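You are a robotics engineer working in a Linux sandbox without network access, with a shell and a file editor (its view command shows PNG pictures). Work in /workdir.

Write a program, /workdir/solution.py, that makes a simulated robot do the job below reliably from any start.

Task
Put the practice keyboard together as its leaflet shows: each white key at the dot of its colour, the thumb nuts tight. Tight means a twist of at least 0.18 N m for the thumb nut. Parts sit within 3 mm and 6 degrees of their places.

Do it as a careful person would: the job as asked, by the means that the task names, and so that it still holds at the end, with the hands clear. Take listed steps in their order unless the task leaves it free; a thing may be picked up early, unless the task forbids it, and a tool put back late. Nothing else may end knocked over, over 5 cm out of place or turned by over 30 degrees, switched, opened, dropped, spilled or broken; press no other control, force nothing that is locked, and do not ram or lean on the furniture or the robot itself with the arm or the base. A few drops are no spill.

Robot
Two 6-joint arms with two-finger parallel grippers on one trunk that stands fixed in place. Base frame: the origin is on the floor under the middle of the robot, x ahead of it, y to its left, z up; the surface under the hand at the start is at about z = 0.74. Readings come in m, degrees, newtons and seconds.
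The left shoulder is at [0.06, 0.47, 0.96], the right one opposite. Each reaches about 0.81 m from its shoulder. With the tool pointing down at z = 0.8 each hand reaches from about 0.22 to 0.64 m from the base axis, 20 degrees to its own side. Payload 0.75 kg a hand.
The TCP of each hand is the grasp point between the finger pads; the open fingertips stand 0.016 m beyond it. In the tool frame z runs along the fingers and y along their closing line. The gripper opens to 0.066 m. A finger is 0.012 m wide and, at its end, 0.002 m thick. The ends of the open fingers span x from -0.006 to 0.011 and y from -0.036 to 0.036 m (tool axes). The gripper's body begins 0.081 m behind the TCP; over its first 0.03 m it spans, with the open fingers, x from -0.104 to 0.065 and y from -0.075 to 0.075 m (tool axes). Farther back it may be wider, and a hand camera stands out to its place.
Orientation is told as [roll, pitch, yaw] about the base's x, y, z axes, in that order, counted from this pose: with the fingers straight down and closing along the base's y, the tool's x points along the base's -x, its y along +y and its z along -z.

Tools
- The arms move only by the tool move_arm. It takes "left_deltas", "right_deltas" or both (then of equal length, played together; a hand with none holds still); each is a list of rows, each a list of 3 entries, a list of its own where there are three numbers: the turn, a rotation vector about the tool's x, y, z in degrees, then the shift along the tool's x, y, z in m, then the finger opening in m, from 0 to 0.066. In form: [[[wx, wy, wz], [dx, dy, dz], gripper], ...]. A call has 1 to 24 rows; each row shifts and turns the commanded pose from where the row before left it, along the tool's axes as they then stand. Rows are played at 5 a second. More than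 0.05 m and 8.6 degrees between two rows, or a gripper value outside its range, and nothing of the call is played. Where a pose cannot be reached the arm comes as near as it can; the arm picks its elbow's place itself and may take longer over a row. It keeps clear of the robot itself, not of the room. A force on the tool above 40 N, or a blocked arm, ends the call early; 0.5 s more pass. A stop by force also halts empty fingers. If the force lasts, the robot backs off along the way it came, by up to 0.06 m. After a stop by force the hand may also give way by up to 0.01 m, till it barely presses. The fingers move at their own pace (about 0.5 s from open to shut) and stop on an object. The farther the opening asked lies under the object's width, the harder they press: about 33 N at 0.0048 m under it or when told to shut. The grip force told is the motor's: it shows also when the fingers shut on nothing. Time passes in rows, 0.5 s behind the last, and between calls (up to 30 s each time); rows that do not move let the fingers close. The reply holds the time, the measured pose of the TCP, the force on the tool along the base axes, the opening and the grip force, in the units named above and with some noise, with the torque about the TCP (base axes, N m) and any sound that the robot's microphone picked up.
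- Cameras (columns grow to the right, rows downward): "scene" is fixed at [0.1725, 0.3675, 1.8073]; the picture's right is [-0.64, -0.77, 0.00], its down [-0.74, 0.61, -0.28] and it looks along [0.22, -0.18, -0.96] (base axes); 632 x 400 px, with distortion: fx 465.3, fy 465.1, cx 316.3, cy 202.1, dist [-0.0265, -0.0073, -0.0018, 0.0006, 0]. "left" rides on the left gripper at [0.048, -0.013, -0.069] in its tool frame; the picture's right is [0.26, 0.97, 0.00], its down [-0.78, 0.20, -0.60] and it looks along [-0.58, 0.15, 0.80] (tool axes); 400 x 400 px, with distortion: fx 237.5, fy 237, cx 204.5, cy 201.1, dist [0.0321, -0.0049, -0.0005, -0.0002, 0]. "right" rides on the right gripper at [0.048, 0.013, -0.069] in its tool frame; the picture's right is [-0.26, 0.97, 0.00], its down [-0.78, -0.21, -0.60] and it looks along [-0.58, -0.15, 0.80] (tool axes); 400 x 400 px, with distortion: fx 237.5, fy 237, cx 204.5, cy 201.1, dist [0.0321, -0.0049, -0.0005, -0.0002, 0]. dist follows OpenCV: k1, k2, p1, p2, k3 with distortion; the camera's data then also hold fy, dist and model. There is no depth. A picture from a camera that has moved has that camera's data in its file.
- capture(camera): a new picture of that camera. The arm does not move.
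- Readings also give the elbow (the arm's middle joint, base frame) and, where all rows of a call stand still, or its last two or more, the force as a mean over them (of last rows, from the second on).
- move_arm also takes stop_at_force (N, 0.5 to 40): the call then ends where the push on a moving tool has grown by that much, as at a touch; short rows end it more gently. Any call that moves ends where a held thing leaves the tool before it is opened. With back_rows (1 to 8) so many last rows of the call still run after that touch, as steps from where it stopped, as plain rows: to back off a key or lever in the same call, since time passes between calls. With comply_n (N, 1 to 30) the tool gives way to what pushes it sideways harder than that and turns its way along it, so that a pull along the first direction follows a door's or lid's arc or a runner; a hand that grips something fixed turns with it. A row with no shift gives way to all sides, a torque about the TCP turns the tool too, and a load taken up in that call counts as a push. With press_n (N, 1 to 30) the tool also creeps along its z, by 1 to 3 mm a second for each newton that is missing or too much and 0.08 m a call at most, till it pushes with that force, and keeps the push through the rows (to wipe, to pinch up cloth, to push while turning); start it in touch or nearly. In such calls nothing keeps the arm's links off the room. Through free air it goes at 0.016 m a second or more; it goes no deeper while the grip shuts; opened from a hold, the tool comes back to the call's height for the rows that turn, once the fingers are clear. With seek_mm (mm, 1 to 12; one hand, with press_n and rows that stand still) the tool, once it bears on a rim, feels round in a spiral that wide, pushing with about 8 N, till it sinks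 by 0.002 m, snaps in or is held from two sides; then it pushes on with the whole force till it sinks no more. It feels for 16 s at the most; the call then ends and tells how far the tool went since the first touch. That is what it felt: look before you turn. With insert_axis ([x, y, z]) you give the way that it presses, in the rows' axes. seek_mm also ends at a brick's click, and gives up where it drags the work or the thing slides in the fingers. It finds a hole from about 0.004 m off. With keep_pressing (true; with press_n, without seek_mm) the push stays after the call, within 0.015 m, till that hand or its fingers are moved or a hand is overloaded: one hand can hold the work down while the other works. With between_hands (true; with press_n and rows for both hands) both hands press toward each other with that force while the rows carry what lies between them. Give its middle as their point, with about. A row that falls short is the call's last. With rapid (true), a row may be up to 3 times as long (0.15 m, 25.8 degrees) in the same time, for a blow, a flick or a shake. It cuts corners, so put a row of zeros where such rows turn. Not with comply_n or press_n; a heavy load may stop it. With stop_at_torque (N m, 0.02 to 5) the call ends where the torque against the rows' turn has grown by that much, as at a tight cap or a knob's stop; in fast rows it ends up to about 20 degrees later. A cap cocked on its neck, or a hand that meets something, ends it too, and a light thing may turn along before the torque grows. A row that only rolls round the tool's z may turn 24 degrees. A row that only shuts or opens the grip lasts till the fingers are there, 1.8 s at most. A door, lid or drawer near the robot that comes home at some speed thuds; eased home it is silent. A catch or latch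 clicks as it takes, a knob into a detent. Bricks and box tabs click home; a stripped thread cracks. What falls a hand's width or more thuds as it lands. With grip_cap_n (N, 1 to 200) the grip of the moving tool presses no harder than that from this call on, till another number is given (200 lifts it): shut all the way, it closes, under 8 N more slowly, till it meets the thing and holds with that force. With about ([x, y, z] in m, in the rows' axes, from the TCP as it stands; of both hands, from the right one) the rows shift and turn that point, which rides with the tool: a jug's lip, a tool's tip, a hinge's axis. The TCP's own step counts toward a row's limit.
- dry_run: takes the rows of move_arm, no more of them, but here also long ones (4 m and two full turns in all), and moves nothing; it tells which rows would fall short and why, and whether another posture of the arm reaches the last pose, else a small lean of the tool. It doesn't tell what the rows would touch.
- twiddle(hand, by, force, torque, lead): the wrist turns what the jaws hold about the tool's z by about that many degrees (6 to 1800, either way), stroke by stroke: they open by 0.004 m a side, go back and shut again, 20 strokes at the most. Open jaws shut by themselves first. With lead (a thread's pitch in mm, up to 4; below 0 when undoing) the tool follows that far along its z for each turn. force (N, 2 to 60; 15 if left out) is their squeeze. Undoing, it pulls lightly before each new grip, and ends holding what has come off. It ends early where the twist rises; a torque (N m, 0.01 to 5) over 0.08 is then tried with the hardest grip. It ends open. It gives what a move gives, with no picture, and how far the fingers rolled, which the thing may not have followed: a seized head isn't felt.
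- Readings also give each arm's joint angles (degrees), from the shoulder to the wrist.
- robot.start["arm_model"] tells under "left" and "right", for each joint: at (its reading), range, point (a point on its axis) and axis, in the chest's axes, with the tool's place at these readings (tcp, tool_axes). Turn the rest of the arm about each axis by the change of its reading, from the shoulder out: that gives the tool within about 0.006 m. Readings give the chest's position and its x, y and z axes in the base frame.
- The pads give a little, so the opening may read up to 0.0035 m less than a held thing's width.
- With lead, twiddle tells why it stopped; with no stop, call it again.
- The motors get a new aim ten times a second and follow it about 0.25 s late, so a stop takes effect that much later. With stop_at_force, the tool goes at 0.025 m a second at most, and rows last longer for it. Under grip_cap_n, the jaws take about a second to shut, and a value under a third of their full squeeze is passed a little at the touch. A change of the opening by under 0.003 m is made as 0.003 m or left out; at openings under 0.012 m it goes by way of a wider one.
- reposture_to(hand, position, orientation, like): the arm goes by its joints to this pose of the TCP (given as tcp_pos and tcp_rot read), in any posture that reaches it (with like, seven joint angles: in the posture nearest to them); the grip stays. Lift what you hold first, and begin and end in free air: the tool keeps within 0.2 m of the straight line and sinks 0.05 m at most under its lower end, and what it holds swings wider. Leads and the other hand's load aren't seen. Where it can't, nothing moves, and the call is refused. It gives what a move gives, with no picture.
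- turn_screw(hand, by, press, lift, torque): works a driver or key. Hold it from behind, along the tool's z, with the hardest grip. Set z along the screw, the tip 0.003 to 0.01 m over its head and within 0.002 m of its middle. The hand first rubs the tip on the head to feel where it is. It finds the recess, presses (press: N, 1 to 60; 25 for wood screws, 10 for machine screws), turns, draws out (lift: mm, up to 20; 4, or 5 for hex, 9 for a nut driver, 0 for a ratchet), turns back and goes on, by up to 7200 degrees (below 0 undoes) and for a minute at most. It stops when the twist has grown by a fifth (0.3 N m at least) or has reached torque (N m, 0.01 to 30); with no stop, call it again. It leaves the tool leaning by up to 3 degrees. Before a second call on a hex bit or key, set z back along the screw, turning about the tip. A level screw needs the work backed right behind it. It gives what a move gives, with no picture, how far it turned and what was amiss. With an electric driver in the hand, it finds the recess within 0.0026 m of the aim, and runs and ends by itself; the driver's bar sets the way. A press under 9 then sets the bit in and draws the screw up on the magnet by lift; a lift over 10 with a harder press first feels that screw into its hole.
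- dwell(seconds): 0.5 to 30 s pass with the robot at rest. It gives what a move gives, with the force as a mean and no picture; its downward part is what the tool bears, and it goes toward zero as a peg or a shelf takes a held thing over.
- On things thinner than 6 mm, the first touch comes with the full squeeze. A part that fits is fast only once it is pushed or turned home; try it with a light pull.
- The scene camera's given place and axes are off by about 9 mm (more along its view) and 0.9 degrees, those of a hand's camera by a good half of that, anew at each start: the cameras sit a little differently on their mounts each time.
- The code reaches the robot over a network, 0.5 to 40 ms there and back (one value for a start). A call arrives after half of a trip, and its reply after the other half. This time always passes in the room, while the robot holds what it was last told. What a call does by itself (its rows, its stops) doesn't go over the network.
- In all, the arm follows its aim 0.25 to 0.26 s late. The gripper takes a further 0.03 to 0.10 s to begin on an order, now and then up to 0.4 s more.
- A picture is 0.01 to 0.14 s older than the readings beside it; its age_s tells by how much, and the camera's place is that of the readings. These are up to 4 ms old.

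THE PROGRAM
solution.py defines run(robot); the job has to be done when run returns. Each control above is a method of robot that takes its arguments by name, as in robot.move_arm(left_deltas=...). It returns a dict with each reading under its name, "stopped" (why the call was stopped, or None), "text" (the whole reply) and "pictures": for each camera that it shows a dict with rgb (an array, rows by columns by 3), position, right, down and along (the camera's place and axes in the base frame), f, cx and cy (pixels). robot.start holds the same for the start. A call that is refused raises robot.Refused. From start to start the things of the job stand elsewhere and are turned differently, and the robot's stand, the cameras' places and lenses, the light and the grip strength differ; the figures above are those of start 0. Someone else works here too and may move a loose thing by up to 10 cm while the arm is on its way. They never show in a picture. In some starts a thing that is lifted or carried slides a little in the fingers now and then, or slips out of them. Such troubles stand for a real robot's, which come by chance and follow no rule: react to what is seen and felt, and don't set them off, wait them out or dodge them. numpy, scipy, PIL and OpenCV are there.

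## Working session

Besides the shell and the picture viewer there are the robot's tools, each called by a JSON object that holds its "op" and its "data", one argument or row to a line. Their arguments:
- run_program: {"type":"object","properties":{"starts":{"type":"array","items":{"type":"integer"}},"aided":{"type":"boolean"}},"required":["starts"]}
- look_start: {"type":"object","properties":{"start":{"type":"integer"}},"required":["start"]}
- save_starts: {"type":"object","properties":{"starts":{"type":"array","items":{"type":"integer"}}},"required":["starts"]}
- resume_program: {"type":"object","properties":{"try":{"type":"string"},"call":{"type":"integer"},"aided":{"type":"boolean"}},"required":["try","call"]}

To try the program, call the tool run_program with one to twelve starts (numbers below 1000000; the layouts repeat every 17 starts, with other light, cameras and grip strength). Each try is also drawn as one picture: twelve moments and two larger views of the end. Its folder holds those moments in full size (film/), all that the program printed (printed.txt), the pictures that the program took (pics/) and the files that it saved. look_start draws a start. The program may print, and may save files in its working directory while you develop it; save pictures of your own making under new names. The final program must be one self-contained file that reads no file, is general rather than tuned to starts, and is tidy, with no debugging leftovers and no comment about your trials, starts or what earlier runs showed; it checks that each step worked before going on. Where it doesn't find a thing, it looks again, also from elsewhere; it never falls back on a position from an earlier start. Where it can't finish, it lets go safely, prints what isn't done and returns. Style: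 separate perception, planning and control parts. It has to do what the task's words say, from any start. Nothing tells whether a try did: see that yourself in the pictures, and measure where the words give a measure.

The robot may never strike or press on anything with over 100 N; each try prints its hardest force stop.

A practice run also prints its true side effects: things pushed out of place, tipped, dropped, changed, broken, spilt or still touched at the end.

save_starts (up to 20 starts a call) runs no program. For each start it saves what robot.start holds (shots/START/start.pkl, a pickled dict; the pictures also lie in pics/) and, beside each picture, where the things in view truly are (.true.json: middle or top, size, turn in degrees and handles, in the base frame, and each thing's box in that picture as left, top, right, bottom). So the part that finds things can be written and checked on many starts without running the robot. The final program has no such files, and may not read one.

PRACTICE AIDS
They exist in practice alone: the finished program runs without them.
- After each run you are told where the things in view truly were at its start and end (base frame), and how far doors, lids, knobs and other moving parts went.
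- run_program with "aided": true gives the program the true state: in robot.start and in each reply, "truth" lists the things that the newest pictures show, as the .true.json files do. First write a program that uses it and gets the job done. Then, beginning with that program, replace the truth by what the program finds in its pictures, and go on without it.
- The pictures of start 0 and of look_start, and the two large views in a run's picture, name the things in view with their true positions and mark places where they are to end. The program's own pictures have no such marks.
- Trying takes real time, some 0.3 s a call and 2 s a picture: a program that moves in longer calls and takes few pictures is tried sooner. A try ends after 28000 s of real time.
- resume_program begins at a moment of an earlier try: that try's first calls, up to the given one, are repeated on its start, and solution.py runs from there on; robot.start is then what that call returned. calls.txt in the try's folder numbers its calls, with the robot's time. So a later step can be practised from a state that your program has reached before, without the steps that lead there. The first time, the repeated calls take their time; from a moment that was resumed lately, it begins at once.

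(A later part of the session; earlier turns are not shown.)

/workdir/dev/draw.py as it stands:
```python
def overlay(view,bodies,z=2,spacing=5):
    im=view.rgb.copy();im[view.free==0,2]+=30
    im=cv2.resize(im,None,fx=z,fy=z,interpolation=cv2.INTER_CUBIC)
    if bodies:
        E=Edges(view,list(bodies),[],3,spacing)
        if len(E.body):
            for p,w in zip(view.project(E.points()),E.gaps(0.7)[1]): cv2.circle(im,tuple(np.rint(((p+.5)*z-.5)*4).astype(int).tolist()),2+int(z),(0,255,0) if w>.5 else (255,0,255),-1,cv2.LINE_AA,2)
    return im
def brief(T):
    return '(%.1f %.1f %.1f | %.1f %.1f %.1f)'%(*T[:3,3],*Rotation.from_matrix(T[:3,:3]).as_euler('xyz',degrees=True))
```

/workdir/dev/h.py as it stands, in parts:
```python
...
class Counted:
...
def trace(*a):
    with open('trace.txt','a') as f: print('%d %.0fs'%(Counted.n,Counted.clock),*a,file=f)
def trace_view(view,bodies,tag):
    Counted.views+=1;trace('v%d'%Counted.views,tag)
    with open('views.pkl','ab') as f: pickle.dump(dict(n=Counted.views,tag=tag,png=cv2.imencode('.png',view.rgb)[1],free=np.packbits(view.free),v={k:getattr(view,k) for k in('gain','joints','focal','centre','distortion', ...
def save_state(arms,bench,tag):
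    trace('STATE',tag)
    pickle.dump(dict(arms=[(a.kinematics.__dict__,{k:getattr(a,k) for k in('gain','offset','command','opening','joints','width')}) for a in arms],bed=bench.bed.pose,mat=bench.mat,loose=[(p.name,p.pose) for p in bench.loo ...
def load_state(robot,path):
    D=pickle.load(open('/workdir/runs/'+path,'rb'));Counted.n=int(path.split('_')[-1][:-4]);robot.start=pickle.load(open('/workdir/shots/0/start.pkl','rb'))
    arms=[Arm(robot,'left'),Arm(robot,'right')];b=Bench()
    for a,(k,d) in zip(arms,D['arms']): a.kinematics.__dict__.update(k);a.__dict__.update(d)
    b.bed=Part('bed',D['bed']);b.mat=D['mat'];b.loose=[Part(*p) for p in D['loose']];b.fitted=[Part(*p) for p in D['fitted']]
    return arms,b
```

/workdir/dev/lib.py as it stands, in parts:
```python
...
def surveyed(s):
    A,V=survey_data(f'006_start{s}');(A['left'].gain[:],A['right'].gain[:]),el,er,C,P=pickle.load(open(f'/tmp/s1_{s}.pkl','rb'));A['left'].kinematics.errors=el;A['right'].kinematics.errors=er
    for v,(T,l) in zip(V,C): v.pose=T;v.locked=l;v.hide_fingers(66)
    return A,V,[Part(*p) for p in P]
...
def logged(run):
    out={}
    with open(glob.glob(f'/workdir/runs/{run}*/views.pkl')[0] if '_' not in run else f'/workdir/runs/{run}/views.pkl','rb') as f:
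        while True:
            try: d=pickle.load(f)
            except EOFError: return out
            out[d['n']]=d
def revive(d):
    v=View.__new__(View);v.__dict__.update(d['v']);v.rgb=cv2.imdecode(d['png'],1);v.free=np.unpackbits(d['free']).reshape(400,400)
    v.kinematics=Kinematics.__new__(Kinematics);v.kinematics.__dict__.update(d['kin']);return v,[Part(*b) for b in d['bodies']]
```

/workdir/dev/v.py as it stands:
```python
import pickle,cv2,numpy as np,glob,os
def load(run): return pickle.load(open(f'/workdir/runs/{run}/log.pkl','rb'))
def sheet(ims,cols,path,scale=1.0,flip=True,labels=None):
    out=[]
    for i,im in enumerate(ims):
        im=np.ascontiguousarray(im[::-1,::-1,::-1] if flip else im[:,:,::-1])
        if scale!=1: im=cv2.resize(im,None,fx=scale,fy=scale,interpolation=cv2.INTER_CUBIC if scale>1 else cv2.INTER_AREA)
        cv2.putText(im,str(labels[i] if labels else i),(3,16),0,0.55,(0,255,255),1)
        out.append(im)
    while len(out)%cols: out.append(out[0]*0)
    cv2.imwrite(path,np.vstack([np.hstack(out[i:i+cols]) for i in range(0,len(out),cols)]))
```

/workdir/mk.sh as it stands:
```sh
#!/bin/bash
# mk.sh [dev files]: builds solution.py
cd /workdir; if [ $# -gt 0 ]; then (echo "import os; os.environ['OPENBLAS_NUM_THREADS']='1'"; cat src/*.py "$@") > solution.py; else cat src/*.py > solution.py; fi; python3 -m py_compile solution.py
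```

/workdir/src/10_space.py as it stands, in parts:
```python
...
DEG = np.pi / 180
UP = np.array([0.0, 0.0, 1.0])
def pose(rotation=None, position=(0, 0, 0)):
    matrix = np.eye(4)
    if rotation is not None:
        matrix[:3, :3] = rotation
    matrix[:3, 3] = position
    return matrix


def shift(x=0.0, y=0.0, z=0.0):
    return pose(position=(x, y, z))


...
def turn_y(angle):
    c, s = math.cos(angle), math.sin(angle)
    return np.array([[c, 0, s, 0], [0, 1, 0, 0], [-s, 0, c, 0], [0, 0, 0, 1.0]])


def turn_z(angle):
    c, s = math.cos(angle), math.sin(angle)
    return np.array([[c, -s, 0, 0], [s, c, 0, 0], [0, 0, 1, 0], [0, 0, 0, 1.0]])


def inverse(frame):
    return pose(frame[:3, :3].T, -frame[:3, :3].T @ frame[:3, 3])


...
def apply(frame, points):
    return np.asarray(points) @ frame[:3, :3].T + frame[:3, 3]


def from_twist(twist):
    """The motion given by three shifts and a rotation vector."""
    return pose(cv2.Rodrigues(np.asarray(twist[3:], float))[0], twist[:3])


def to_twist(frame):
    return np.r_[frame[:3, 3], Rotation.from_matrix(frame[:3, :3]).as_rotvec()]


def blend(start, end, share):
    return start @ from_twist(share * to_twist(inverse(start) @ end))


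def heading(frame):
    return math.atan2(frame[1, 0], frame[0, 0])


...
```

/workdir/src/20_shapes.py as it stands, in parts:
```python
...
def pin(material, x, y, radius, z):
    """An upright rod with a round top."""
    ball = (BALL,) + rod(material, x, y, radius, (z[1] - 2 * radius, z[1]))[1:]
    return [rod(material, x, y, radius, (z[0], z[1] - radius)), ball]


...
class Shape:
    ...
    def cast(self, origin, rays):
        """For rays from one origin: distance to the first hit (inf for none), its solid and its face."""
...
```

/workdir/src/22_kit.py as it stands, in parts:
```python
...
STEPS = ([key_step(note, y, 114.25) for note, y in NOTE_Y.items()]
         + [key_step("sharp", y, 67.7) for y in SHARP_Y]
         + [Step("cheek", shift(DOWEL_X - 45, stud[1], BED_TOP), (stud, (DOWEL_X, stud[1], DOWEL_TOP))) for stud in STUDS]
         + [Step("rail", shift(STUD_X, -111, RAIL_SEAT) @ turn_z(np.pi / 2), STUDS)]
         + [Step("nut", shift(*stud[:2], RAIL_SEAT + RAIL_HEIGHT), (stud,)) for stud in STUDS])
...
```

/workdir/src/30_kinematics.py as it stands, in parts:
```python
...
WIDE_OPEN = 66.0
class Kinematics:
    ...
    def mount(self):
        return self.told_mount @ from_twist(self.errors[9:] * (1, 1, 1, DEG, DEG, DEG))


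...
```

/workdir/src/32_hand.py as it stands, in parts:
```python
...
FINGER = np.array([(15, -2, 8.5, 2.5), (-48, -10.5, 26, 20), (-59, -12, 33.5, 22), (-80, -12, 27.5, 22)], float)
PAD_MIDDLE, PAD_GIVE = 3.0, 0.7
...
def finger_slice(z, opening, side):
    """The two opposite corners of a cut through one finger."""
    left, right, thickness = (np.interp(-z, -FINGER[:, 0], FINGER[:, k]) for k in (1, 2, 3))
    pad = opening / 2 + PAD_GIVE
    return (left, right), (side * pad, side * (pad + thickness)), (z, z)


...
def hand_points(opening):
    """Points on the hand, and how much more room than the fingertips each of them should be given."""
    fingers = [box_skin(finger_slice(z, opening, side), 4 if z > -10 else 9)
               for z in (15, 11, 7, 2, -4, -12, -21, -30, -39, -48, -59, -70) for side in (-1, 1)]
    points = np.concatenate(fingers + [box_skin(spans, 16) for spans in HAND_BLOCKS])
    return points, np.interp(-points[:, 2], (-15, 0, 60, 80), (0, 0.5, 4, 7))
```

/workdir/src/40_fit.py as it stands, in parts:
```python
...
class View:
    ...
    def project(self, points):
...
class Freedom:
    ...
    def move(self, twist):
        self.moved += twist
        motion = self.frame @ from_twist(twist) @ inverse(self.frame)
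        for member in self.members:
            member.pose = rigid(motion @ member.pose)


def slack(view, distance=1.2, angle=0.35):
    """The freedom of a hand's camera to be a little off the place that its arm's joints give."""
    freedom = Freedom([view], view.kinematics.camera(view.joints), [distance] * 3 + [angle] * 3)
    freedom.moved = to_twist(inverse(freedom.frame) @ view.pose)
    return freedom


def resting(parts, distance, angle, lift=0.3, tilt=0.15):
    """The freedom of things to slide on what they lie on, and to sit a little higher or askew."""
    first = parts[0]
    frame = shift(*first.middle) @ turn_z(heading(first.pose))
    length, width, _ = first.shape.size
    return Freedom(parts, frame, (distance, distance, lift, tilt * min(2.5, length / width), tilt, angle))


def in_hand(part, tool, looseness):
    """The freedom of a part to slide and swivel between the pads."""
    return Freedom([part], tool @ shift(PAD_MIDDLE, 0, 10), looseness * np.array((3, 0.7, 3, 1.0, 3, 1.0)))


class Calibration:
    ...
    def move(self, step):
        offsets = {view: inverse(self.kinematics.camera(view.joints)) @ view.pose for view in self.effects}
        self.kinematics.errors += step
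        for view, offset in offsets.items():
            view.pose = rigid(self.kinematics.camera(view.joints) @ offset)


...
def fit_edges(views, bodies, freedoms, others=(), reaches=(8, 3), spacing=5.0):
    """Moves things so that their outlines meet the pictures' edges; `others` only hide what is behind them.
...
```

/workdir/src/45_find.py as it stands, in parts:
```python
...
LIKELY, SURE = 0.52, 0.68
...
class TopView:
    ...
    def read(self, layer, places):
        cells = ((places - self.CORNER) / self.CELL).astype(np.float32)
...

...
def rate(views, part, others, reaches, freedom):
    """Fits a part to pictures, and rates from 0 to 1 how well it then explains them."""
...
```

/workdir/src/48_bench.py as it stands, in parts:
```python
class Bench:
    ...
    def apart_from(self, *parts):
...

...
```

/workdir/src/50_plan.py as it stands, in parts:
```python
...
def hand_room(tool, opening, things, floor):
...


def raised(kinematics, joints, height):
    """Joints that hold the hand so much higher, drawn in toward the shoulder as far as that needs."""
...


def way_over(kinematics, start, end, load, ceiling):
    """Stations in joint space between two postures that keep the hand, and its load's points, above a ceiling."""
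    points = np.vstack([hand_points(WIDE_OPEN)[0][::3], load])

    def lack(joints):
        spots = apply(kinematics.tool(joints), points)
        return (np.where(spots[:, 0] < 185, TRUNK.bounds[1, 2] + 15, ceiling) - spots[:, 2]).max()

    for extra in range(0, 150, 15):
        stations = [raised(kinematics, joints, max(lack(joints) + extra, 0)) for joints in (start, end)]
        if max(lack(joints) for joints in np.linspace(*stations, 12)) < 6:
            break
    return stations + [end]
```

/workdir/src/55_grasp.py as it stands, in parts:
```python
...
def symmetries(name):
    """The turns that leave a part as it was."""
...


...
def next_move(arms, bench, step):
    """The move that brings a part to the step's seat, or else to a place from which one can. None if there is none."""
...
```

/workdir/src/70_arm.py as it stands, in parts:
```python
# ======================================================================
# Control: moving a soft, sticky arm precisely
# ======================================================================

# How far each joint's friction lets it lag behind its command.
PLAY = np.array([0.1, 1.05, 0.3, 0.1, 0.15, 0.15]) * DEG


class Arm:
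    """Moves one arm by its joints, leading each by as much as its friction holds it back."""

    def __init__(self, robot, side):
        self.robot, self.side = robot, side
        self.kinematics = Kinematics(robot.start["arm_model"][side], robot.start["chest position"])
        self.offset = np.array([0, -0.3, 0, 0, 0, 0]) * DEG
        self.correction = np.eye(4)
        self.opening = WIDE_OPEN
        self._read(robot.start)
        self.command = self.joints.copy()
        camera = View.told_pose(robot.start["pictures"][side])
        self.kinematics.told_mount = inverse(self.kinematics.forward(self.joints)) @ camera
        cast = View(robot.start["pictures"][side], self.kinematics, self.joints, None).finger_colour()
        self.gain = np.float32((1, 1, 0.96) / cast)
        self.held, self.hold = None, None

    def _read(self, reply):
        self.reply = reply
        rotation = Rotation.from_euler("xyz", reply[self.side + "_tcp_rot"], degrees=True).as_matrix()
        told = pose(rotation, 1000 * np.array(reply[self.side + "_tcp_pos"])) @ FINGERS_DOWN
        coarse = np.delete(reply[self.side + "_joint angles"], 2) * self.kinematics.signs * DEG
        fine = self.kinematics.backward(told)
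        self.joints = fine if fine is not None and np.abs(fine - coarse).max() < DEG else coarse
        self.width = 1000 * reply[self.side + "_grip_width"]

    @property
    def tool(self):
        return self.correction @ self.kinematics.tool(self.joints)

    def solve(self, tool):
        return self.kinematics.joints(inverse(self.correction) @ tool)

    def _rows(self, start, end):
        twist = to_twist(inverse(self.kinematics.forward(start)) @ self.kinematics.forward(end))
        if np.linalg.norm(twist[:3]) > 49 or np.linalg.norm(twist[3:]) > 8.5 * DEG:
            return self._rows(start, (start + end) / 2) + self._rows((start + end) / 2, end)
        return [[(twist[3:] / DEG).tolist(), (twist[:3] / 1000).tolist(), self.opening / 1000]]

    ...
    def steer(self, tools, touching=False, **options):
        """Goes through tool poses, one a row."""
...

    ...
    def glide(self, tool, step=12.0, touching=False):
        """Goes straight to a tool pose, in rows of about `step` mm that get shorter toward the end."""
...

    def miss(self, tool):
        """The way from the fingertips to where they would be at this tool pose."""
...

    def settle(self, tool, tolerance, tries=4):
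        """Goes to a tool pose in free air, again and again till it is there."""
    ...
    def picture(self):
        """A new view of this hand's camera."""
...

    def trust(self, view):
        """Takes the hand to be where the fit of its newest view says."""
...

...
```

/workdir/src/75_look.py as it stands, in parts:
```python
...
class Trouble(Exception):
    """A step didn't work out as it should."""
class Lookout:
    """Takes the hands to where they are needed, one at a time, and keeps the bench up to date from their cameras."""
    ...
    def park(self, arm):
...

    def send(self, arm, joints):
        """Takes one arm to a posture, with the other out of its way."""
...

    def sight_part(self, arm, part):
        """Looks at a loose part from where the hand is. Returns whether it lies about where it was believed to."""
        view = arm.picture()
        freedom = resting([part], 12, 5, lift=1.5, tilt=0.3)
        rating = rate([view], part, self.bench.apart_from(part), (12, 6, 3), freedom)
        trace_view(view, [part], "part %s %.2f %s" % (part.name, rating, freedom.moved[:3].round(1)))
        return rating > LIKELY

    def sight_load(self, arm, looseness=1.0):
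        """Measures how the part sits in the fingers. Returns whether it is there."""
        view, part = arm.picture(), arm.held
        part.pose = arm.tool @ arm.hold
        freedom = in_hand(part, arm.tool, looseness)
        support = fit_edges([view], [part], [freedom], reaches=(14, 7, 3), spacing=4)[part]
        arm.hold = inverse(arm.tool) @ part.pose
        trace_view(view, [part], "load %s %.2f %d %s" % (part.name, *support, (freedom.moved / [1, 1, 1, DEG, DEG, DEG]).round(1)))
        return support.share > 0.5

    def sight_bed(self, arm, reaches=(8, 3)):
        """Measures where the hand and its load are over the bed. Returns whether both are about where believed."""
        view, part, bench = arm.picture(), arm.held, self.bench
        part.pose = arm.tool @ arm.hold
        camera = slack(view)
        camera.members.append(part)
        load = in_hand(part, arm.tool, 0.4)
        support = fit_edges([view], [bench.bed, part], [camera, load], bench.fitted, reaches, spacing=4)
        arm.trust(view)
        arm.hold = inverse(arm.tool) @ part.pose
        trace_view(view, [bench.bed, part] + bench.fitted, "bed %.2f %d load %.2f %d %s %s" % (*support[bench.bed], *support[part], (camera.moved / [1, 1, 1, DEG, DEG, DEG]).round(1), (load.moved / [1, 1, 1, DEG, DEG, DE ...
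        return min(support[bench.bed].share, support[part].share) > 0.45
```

```bash
cd /workdir && python3 - <<'EOF'
p='src/75_look.py';s=open(p).read()
a=s.index('    def sight_part(')
s=s[:a]+'''    def sight_part(self, arm, part):
        """Looks at a loose part from where the hand is. Returns whether it lies about where it was believed to."""
        view, others = arm.picture(), self.bench.apart_from(part)
        freedom = resting([part], 12, 5, lift=1.5, tilt=0.3)
        rating = rate([view], part, others, (12, 6, 3), freedom)
        trace_view(view, [part], "part %s %.2f %s" % (part.name, rating, freedom.moved[:3].round(1)))
        return rating > LIKELY

    def _fit_load(self, arm, view, holds):
        """Tries ways in which the part may sit in the fingers, and keeps the best. Returns whether any of them fits."""
        part, pad, best = arm.held, shift(PAD_MIDDLE, 0, 10), (0.0, arm.hold)
        slides = [pad @ shift(x, 0, z) @ turn_y(pitch * DEG) @ inverse(pad) @ arm.hold
                  for pitch in (0, 8, -8, 18, -18) for x, z in ((0, 0), (0, 5), (7, 0), (-7, 0))]
        for hold in [arm.hold, *holds, *slides[1:]]:
            part.pose = arm.tool @ hold
            support = fit_edges([view], [part], [in_hand(part, arm.tool, 1.0)], reaches=(14, 7, 3), spacing=4)[part]
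            rating = support.share * support.count / (support.count + 4)
            best = max(best, (rating, inverse(arm.tool) @ part.pose), key=lambda entry: entry[0])
            if rating > SURE:
                break
        trace("load", part.name, round(best[0], 2), brief(best[1] @ inverse(arm.hold)), arm.width)
        arm.hold = best[1]
        part.pose = arm.tool @ arm.hold
        trace_view(view, [part], "load")
        return best[0] > 0.45

    def sight_load(self, arm, holds=()):
        """Measures how the part sits in the fingers."""
        if not arm.holding or not self._fit_load(arm, arm.picture(), holds):
            raise Trouble(f"the {arm.held.name} has slipped")

    def sight_bed(self, arm, first=False):
        """Measures where the hand and its load are over the bed."""
        part, bench = arm.held, self.bench
        if not arm.holding:
            raise Trouble(f"the {part.name} has slipped")
        view = arm.picture()
        if not self._fit_load(arm, view, ()):
            raise Trouble(f"the {part.name} has slipped")
        camera, load = slack(view), in_hand(part, arm.tool, 0.5)
        camera.members.append(part)
        freedoms = [camera, load] + [resting([bench.bed] + bench.fitted, 1.0, 0.3, 1e-3, 1e-4)] * first
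        support = fit_edges([view], [bench.bed, part], freedoms, bench.fitted, (12, 6, 3) if first else (5, 3), spacing=4)
        trace_view(view, [bench.bed, part] + bench.fitted, "bed %.2f %d load %.2f %d %s" % (*support[bench.bed], *support[part], (camera.moved / [1, 1, 1, DEG, DEG, DEG]).round(1)))
        if support[bench.bed].share < 0.45:
            raise Trouble("the key bed is not where it was")
        arm.trust(view)
        arm.hold = inverse(arm.tool) @ part.pose

    def sight_seated(self, arm, part, seat):
        """Measures a part that was let go over its seat. Returns how far it is off the seat; infinite if it isn't seen."""
        view, bench = arm.picture(), self.bench
        others = [other for other in bench.fitted if other is not part]
        fit_edges([view], [bench.bed], [slack(view)], others + [part], (6, 3))
        middle, rated = shift(*part.shape.middle), []
        for lift, pitch in ((0, 0), (6, 0), (12, 0), (18, 0), (9, 5), (9, -5), (25, 0), (25, 5), (20, -12)):
            part.pose = bench.bed.pose @ shift(z=lift) @ seat @ middle @ turn_y(pitch * DEG) @ inverse(middle)
            rating = rate([view], part, [bench.bed] + others, (7, 3), resting([part], 1.0, 0.8, lift=2.5, tilt=1.0))
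            rated.append((rating, part.pose))
            if rating > SURE:
                break
        rating, part.pose = max(rated, key=lambda entry: entry[0])
        off = inverse(bench.bed.pose @ seat @ middle) @ part.pose @ middle
        trace_view(view, [bench.bed] + others + [part], "seated %.2f %s" % (rating, brief(off)))
        return np.linalg.norm(off[:3, 3] * (0.6, 1, 1)) if rating > 0.45 else np.inf
'''
open(p,'w').write(s)

p='src/70_arm.py';s=open(p).read()
s=s.replace('''    def solve(self''','''    @property
    def holding(self):
        return self.held is not None and self.width > 6

    def solve(self''')
s=s.replace('''        self.correction = np.eye(4)
        return self.sweep''','''        self.correction = np.eye(4)
        return self.sweep''')
open(p,'w').write(s)

open('src/80_skills.py','w').write('''

# ======================================================================
# Control: taking, setting down and fitting parts
# ======================================================================

class Lowering:
    """Brings the part in one hand down over its pins, first one pin and then the other."""

    def __init__(self, lookout, arm, step, goal):
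        self.lookout, self.bench, self.arm, self.part = lookout, lookout.bench, arm, arm.held
        self.seat = inverse(self.bench.bed.pose) @ goal
        self.seat[2, 3] = step.seat[2, 3]
        camera = apply(self.seat @ inverse(arm.hold), arm.kinematics.mount[:3, 3])
        self.pins = np.array(sorted(step.pins, key=lambda pin: (-pin[2], np.linalg.norm(pin - camera))))
        self.span = self.pins[-1] - self.pins[0]
        # Where both pins are equally high, the part is tilted so that it meets the second one later.
        self.tilt = np.cross(self.span, UP) * max(0.0, 6 + self.span[2]) / max(self.span @ self.span, 1)

    def over(self, height, aside=(0, 0), swing=0.0, tilted=1.0):
        """The tool pose that holds the first hole at a height over its pin, shifted aside or swung about the pin."""
        pivot = shift(*self.pins[0, :2], self.seat[2, 3])
        turn = pivot @ turn_z(swing) @ from_twist(np.r_[0, 0, 0, tilted * self.tilt]) @ inverse(pivot)
        return self.bench.bed.pose @ shift(*aside, height - self.seat[2, 3]) @ turn @ self.seat @ inverse(self.arm.hold)

    def heights(self):
        """Looks, and returns the heights of the part's underside at its holes."""
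        self.lookout.sight_bed(self.arm)
        holes = self.pins * (1, 1, 0) + UP * self.seat[2, 3]
        found = apply(inverse(self.bench.bed.pose) @ self.part.pose @ inverse(self.seat), holes)
        trace("  holes", (found - self.pins).round(1).tolist(), self.arm.reply[self.arm.side + "_ft_force"])
        return found[:, 2]

    def approach(self):
        arm, top = self.arm, self.pins[0, 2]
        self.lookout.send(arm, above(arm.kinematics, self.over(top), 38))
        self.lookout.sight_bed(arm, first=True)

    def meet_first_pin(self, depth=5.0):
        arm, top = self.arm, self.pins[0, 2]
        for radius in (0.9, 1.6, 2.4, 1.6):
            arm.glide(self.over(top + 5))
            self.heights()
            if not arm.settle(self.over(top + 2.5), 0.9):
                break
            arm.steer([self.over(top + 2 - (2 + depth) * share, radius * sway) for share, sway in wiggle(20)], True)
            if self.heights()[0] < top - 0.45 * depth:
                return
        raise Trouble(f"the {self.part.name} does not find its pin")

    def meet_second_pin(self, lowest):
        arm, (first, second) = self.arm, self.pins[:, 2]
        start, end = min(first - 4, second + 3), max(lowest, second - 9)
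        clear_of_neighbour = 0.6 * DEG * (self.part.kind == "key")
        for radius in (0.7, 1.4, 2.2, 3.0) + (4.0,) * (self.part.kind == "rail"):
            arm.glide(self.over(start), 5)
            reach = radius / np.linalg.norm(self.span[:2]) + 0.15 * DEG
            arm.steer([self.over(start + (end - start) * share, (0, 0), clear_of_neighbour * share + reach * sway[1], 1 - share)
                       for share, sway in wiggle(22)], True)
            if self.heights().max() < end + 3.2:
                return
        raise Trouble(f"the {self.part.name} does not go down")

    def lowest(self):
        """The lowest height to which the hand can take the part and still open."""
        heights = self.seat[2, 3] + np.arange(0.5, 17)
        rooms = [hand_room(self.over(height, tilted=0), self.arm.width + 5, self.bench.apart_from(self.part), 0) for height in heights]
        return max([heights[0]] + [height + 1 for height, clear in zip(heights, rooms) if clear < 0.7])


class Fitter:
    """The hands' skills."""

    def __init__(self, lookout):
        self.lookout, self.bench = lookout, lookout.bench

    def widest_opening(self, tool, width, part):
        """The opening that leaves the fingers most room between a part and its neighbours."""
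        others = self.bench.apart_from(part)
        return width + 2 * max((3, 4, 5, 7, 9), key=lambda gap: min(gap, hand_room(tool, width + 2 * gap, others, 0)))

    def take(self, move):
        """Picks a loose part up."""
        arm, part, grasp = move.arm, move.part, move.grasp
        part.pose = min((part.pose @ turn for turn in symmetries(part.name)), key=lambda like: np.abs(like - move.start).sum())
        grip = inverse(part.pose) @ move.start @ grasp.tool
        arm.opening = WIDE_OPEN
        self.lookout.send(arm, above(arm.kinematics, part.pose @ grip, 50))
        if not self.lookout.sight_part(arm, part):
            raise Trouble(f"the {part.name} is not where it was")
        tool = part.pose @ grip
        arm.opening = self.widest_opening(tool, grasp.width, part)
        if not (arm.settle(shift(z=22) @ tool, 1.5) and arm.glide(shift(z=3) @ tool, 7) and arm.settle(tool, 1.2, 3)):
            raise Trouble(f"the fingers do not get down to the {part.name}")
        arm.grip(0)
        trace("gripped", arm.width, arm.miss(tool).round(1), arm.reply[arm.side + "_gripper_force"])
        missed = from_twist(to_twist(inverse(arm.tool) @ tool) * (1, 0, 1, 0, 1, 0))
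        if not -4.5 < arm.width - grasp.width < 6:
            raise Trouble(f"the fingers did not close on the {part.name}")
        arm.held, arm.hold = part, missed @ inverse(grasp.tool)
        arm.lift(45)
        self.lookout.sight_load(arm, [missed @ blend(inverse(grasp.tool), inverse(grip), share) for share in (1, 0.5)])

    def let_go(self, arm):
        """Opens the fingers just enough, and takes the hand up."""
        part, arm.held = arm.held, None
        part.pose = arm.tool @ arm.hold
        arm.grip(self.widest_opening(arm.tool, arm.width, part))
        arm.glide(shift(z=22) @ arm.tool, 6)
        arm.lift(25)
        arm.grip(WIDE_OPEN)

    def put_down(self, move):
        """Lays the held part on the mat."""
        arm, part, level = move.arm, move.part, self.bench.level
        self.lookout.send(arm, above(arm.kinematics, move.goal @ move.grasp.tool, 45))
        self.lookout.sight_load(arm)
        for tool in (move.goal @ inverse(arm.hold), move.goal @ move.grasp.tool):
            points = np.vstack([apply(arm.hold, part.shape.corners), hand_points(round(arm.width))[0]])
            tool = shift(z=level - apply(tool, points)[:, 2].min()) @ tool
            if arm.solve(tool) is not None and hand_room(tool, arm.width, self.bench.apart_from(part), 0) > -3:
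                break
        if not (arm.glide(shift(z=6) @ tool) and arm.glide(tool, 3, touching=True)):
            raise Trouble(f"the {part.name} does not get down to the mat")
        self.let_go(arm)
        flat = part.shape.middle * (1, 1, 0)
        part.pose = shift(*part.middle[:2], level) @ turn_z(heading(part.pose)) @ shift(*-flat)

    def press(self, arm, part, seat, tool):
        """Pushes a part home with the shut fingers, at the place where they held it."""
        home = self.bench.bed.pose @ seat
        tip = apply(inverse(home) @ tool, (PAD_MIDDLE, 0, FINGER[0, 0]))
        top = 60 - min(part.shape.cast(np.array([tip[0], 0, 60]), -UP[None])[0][0], 60)
        tool = shift(z=top - tip[2]) @ tool
        arm.grip(0)
        arm.glide(shift(z=16) @ tool)
        arm.steer([shift(*0.8 * sway, 14 - 18 * share) @ tool for share, sway in wiggle(20)], True)
        arm.lift(38)
        arm.grip(WIDE_OPEN)

    def seat(self, move, step):
        """Lowers the held part on to its pins, lets it go and sees that it is home."""
        arm, part = move.arm, move.part
        lowering = Lowering(self.lookout, arm, step, move.goal)
        lowering.approach()
        lowering.meet_first_pin()
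        lowering.meet_second_pin(lowering.lowest())
        tool = lowering.over(lowering.lowest(), tilted=0)
        arm.glide(tool, 3, touching=True)
        trace("release", lowering.lowest() - step.seat[2, 3], arm.miss(tool).round(1))
        self.let_go(arm)
        for presses_left in (2, 1, 0):
            off = self.lookout.sight_seated(arm, part, lowering.seat)
            if off < 2.2:
                return
            if off > 20 or not presses_left:
                raise Trouble(f"the {part.name} is not in its seat")
            self.press(arm, part, lowering.seat, tool)
''')
p='src/50_plan.py';s=open(p).read()
s=s.replace('''def way_over(''','''def above(kinematics, tool, height):
    """Joints that hold the hand at a height over a tool pose; None if that pose is out of reach."""
    joints = kinematics.joints(tool)
    return None if joints is None else raised(kinematics, joints, height)


def wiggle(rows):
    """For each row of a searching move, the share of the way done and a point of a circling that swells and dies away."""
    shares = np.arange(1, rows + 1) / rows
    sways = np.column_stack([np.cos(5 * np.pi * shares), np.sin(5 * np.pi * shares)])
    return zip(shares, sways * np.interp(shares, (0, 0.2, 0.5, 0.8, 0.95), (0, 0.3, 1, 1, 0))[:, None])


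def way_over(''')
open(p,'w').write(s)
EOF
cat > dev/x8.py <<'EOF'
def run(robot):
    robot=Counted(robot);arms,bench=load_state(robot,STATE);look=Lookout(arms,bench);F=Fitter(look)
    try:
        for step in STEPS[len(bench.fitted):UPTO]:
            while True:
                m=next_move(arms,bench,step);trace('STEP',step.name,m.arm.side,m.final,round(m.cost,1),brief(m.grasp.tool))
                F.take(m)
                if m.final: break
                F.put_down(m)
            F.seat(m,step);bench.loose.remove(m.part);bench.fitted.append(m.part);save_state(arms,bench,step.name)
        for a in arms: look.park(a)
    except Exception: print(traceback.format_exc()[-600:])
EOF
echo "STATE='008_start0/state_65.pkl';UPTO=15" > /tmp/st.py; ./mk.sh dev/h.py /tmp/st.py dev/x8.py
```

```text
(no output)
```

{"op": "resume_program", "data": {
  "try": "008_start0",
  "call": 65
}}

```text
start 0: the program ran to its end; ended at 178 s after 44 calls; force stops 0; side effects: octave do is still touched; picture: runs/011_start0/film.png
truly, at the start (base frame, m): key bed middle [0.427, 0.189, 0.791], turned -90.0 degrees; do key middle [0.436, 0.516, 0.758], turned -90.0 degrees; re key middle [0.436, 0.387, 0.758], turned -90.0 degrees; mi key middle [0.435, 0.602, 0.758], turned -90.0 degrees; fa key middle [0.436, 0.344, 0.758], turned -90.0 degrees; sol key middle [0.436, 0.473, 0.758], turned -90.0 degrees; la key middle [0.436, 0.559, 0.758], turned -90.0 degrees; si key middle [0.436, 0.43, 0.758], turned -90.0 degrees; sharp key middle [0.451, 0.037, 0.763], turned -90.0 degrees; sharp key middle [0.451, -0.002, 0.763], turned -90.0 degrees; sharp key middle [0.451, -0.041, 0.763], turned -90.0 degrees; sharp key middle [0.522, -0.08, 0.763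], turned -81.0 degrees; sharp key middle [0.451, -0.119, 0.763], turned -90.0 degrees; cheek block middle [0.438, -0.167, 0.767], turned -90.0 degrees; cheek block middle [0.317, -0.216, 0.767], turned -90.0 degrees; key stop rail middle [0.237, 0.36, 0.757], turned 86.0 degrees
truly, at the end (base frame, m): key bed middle [0.427, 0.189, 0.791], turned -90.0 degrees; do key middle [0.442, 0.257, 0.811], turned -86.0 degrees; re key middle [0.436, 0.387, 0.758], turned -90.0 degrees; mi key middle [0.436, 0.602, 0.758], turned -90.0 degrees; fa key middle [0.436, 0.344, 0.758], turned -90.0 degrees; sol key middle [0.436, 0.473, 0.758], turned -90.0 degrees; la key middle [0.436, 0.559, 0.758], turned -90.0 degrees; si key middle [0.436, 0.43, 0.758], turned -90.0 degrees; sharp key middle [0.451, 0.037, 0.763], turned -90.0 degrees; sharp key middle [0.451, -0.002, 0.763], turned -90.0 degrees; sharp key middle [0.451, -0.041, 0.763], turned -90.0 degrees; sharp key middle [0.522, -0.08, 0.763], turned -81.0 degrees; sharp key middle [0.451, -0.119, 0.763], turned -90.0 degrees; cheek block middle [0.438, -0.167, 0.767], turned -90.0 degrees; cheek block middle [0.317, -0.216, 0.767], turned -90.0 degrees; key stop rail middle [0.237, 0.36, 0.757], turned 86.0 degrees
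Traceback (most recent call last):
  File "solution.py", line 1795, in run
    F.seat(m,step);bench.loose.remove(m.part);bench.fitted.append(m.part);save_state(arms,bench,step.name)
    ~~~~~~^^^^^^^^
  File "solution.py", line 1743, in seat
    lowering.meet_first_pin()
    ~~~~~~~~~~~~~~~~~~~~~~~^^
  File "solution.py", line 1646, in meet_first_pin
    raise Trouble(f"the {self.part.name} does not find its pin")
<run_path>.Trouble: the do does not find its pin
```

```bash
cd /workdir; cut -c1-170 runs/011_start0/trace.txt; cat dev/show.py; python3 dev/show.py 011 3 1.3 3 4 5 -6 -7 11
```

```text
65 0s STEP do left True 0.8 (73.2 0.0 22.5 | 180.0 -24.0 -0.0)
69 123s v1 part do 0.86 [-0.6  0.2  0.3]
76 130s gripped 12.0 [-0.2  0.8  0.2] 32.8
78 132s load do 0.85 (-0.2 0.1 1.3 | 0.2 0.2 -0.5) 12.0
78 132s v2 load
82 146s load do 0.76 (3.1 -2.1 -8.0 | -1.7 -6.4 0.9) 12.0
82 146s v3 load
82 146s v4 bed 0.83 571 load 0.84 137 [-1.4 -0.4  1.4  0.2  0.3  0.1]
84 148s load do 0.83 (0.3 -0.2 0.2 | -0.9 -2.5 0.6) 12.0
84 148s v5 load
84 148s v6 bed 0.83 500 load 0.84 136 [-0.6 -0.7  1.2  0.2  0.2  0.1]
84 148s   holes [[1.3, -2.1, 6.4], [1.3, -2.9, 10.8]] [1.2, -0.6, 3.7]
90 156s load do 0.82 (0.5 -0.3 -1.8 | -1.5 0.8 0.1) 12.0
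90 156s v7 load
90 156s v8 bed 0.81 453 load 0.82 133 [ 0.2 -0.5  1.2  0.2  0.   0. ]
90 156s   holes [[0.6, -2.6, 2.0], [0.6, -3.4, 10.0]] [-3.7, 0.2, 9.1]
92 156s load do 0.83 (-0.1 0.1 0.4 | -0.9 1.4 -0.3) 12.0
92 156s v9 load
92 156s v10 bed 0.82 379 load 0.82 131 [ 0.1 -1.3  1.7 -0.  -0.   0.1]
92 156s   holes [[-0.0, 0.9, 4.0], [-0.1, 0.4, 11.9]] [0.1, 0.5, -6.7]
96 163s load do 0.83 (-0.0 0.0 -0.3 | -0.8 0.6 -0.2) 12.0
96 163s v11 load
96 163s v12 bed 0.81 378 load 0.82 131 [ 1.1 -1.4  1.2 -0.2 -0.4 -0. ]
96 163s   holes [[2.5, -2.5, 2.0], [2.5, -2.6, 9.8]] [-2.5, 0.8, 9.0]
98 164s load do 0.83 (-0.0 0.0 -0.1 | -0.9 0.2 0.1) 12.0
98 164s v13 load
98 164s v14 bed 0.84 328 load 0.83 131 [ 0.8 -1.7  1.2 -0.2 -0.3 -0. ]
98 164s   holes [[-1.0, 2.1, 5.3], [-1.0, 1.8, 11.7]] [0.2, -0.8, -6.8]
102 170s load do 0.82 (-0.1 0.1 0.2 | -0.5 0.5 -0.4) 12.0
102 170s v15 load
102 170s v16 bed 0.83 344 load 0.82 128 [ 1.6 -1.3  0.8 -0.1 -0.5 -0.1]
102 170s   holes [[1.9, -4.9, 1.6], [1.9, -5.0, 9.7]] [-3.8, 2.5, 8.4]
104 171s load do 0.82 (-0.1 0.1 0.3 | -0.6 0.3 0.0) 12.0
104 171s v17 load
104 171s v18 bed 0.85 297 load 0.82 127 [ 1.  -1.1  1.  -0.1 -0.3  0. ]
104 171s   holes [[-0.9, 1.2, 4.1], [-0.9, 1.2, 11.7]] [-0.4, -0.4, -7.0]
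109 178s load do 0.83 (-0.2 0.0 0.1 | -0.4 2.2 -0.3) 12.0
109 178s v19 load
109 178s v20 bed 0.84 291 load 0.82 124 [ 0.9 -1.3  0.7 -0.2 -0.3 -0. ]
109 178s   holes [[2.4, -2.8, 2.7], [2.3, -2.6, 12.9]] [-3.4, 0.9, 10.0]
# show.py run cols zoom n n n ...   (negative n: no overlay)
from lib import *
L=logged(sys.argv[1]);N=[int(a) for a in sys.argv[4:]];z=float(sys.argv[3])
sheet([overlay(*revive(L[n]),z,6) if n>0 else cv2.resize(revive(L[-n])[0].rgb,None,fx=z,fy=z,interpolation=cv2.INTER_CUBIC) for n in N],int(sys.argv[2]),'/workdir/pics/a.png',labels=['%d %s'%(abs(n),L[abs(n)]['tag'][:22]) for n in N])
```

View /workdir/pics/a.png

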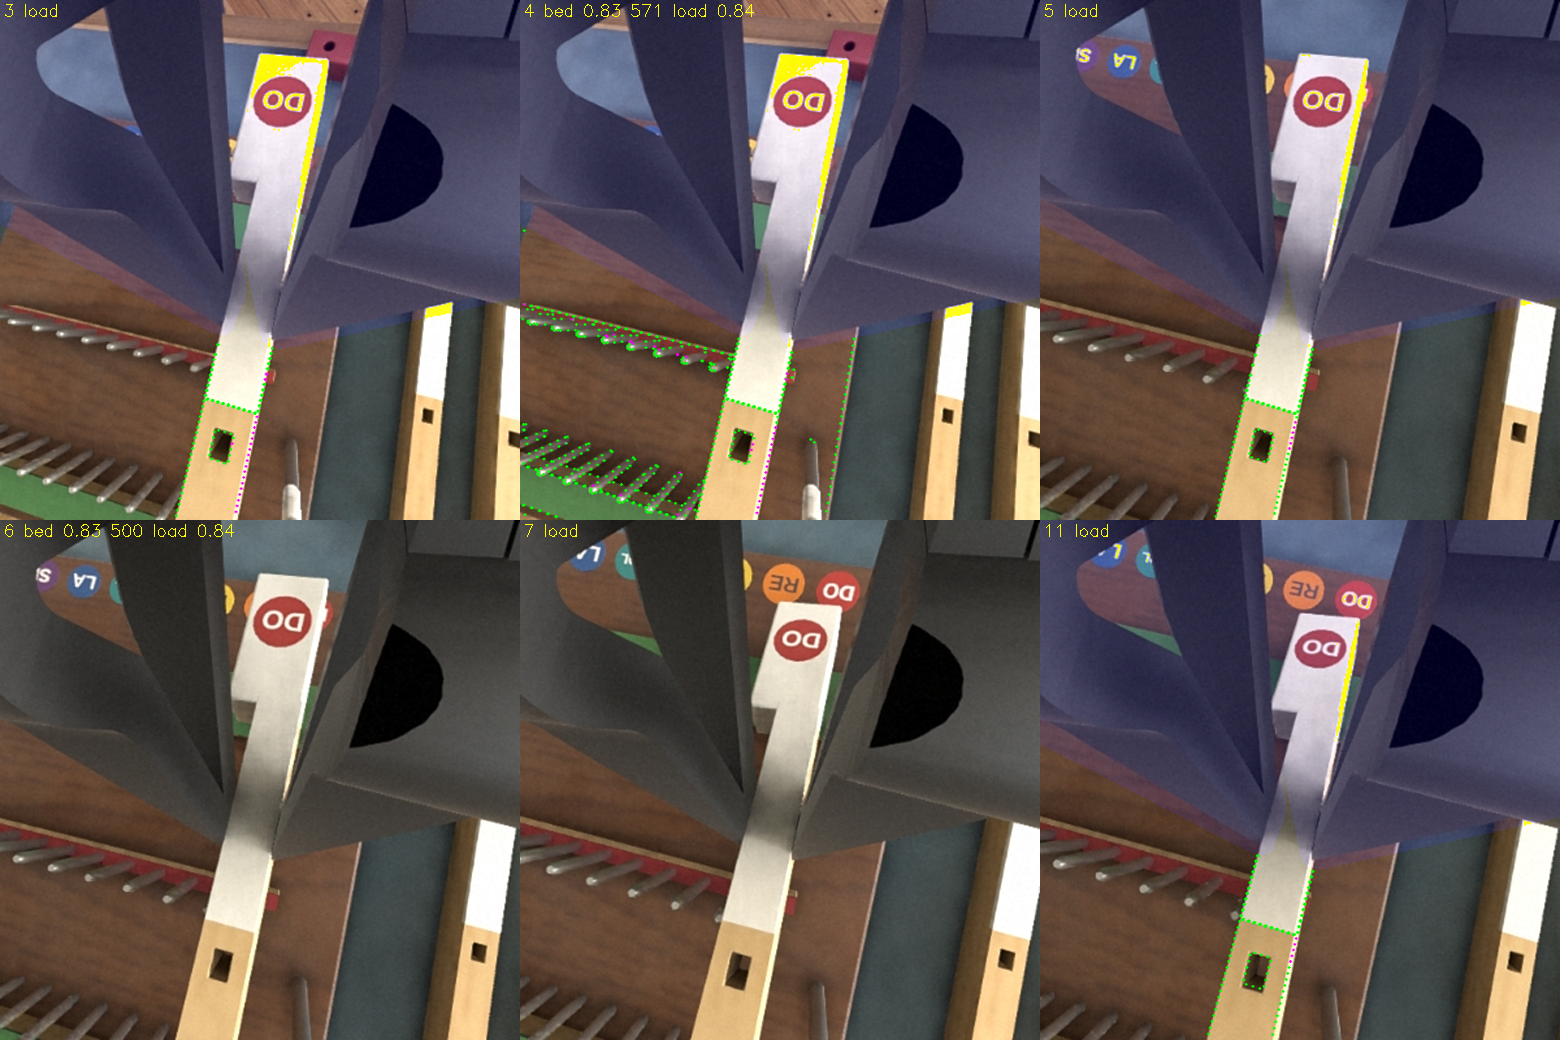

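```bash
cd /workdir && ls runs/011_start0/film | head -20; python3 - <<'EOF'
import sys;sys.path.insert(0,'dev')
from lib import *
L=logged('011');M=logged('008')
ims=[cv2.resize(revive(d)[0].rgb,None,fx=1.25,fy=1.25,interpolation=cv2.INTER_CUBIC) for d in (L[2],L[3],L[19])]
sheet(ims,3,'/workdir/pics/a.png')
EOF
sed -n 76,84p runs/011_start0/calls.txt
```

```text
00_0s.png
01_14s.png
02_26s.png
03_47s.png
04_60s.png
05_77s.png
06_89s.png
07_107s.png
08_123s.png
09_146s.png
10_164s.png
11_178s.png
76 130.3 s move_arm
77 132.2 s move_arm
78 132.3 s capture
79 137.6 s move_arm
80 142.9 s move_arm
81 145.7 s move_arm
82 145.7 s capture
83 147.8 s move_arm
84 147.8 s capture
```

View /workdir/pics/a.png

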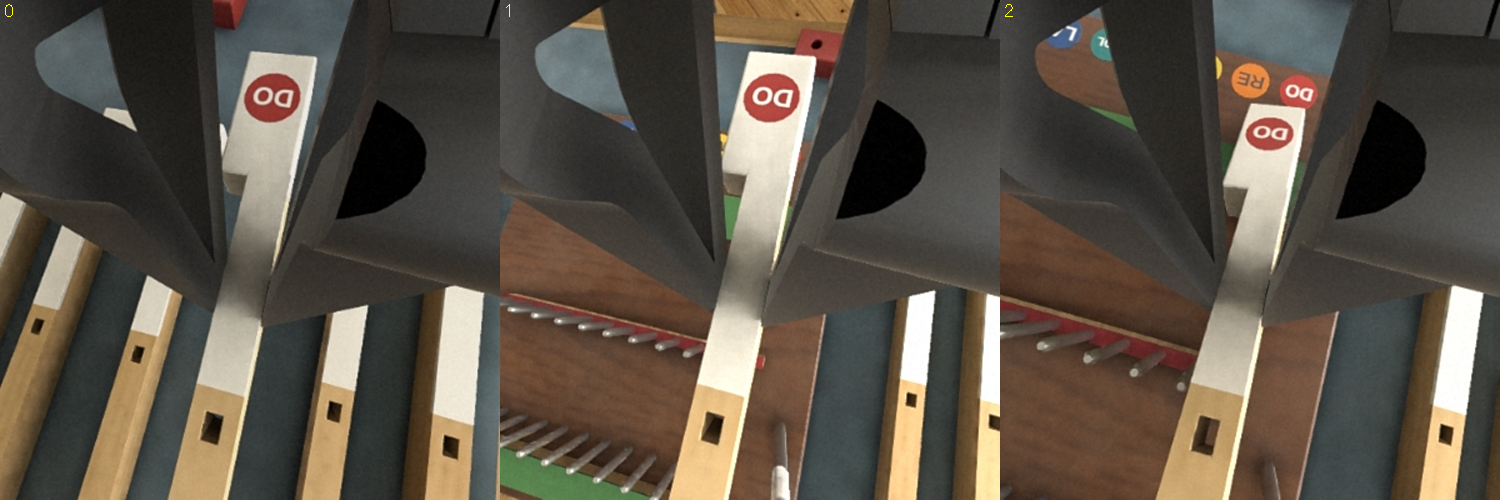

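```bash
cd /workdir
cat > dev/f2.py <<'EOF'
from lib import *
L=logged('011');V=[(revive(L[3])[0],12.),(revive(L[1])[0],66.)]
for s,side in((1,'left'),(2,'right'),(7,'left'),(11,'right')):
    A,W,P=surveyed(s);V.append(([v for v in W if v.side==side][0],66.));print(A[side].kinematics.mount[:3,3])
ims=[]
for v,o in V:
    z=1.25;im=cv2.resize((255*(v.rgb/255)**.6).astype(np.uint8),None,fx=z,fy=z,interpolation=cv2.INTER_CUBIC);T=v.pose@inverse(v.kinematics.mount)
    for side in(-1,1):
        C=np.array([list(itertools.product(*finger_slice(zz,o,side)))[::2] for zz in np.arange(15,-66,-5)])
        for k,c in enumerate(((255,0,0),(255,255,0),(0,255,0),(0,255,255))):
            for n,p in enumerate(v.project(apply(T,C[:,k]))): cv2.circle(im,tuple(int(x) for x in (p+.5)*z),3 if n%4==3 else 1,c,-1)
    ims.append(im)
sheet(ims,3,'/workdir/pics/a.png')
EOF
python3 dev/f2.py
```

```text
[ 47.33  -4.35 -76.63]
[ 43.56   8.   -67.41]
[ 51.49 -16.97 -69.65]
[ 45.95   8.93 -74.29]
```

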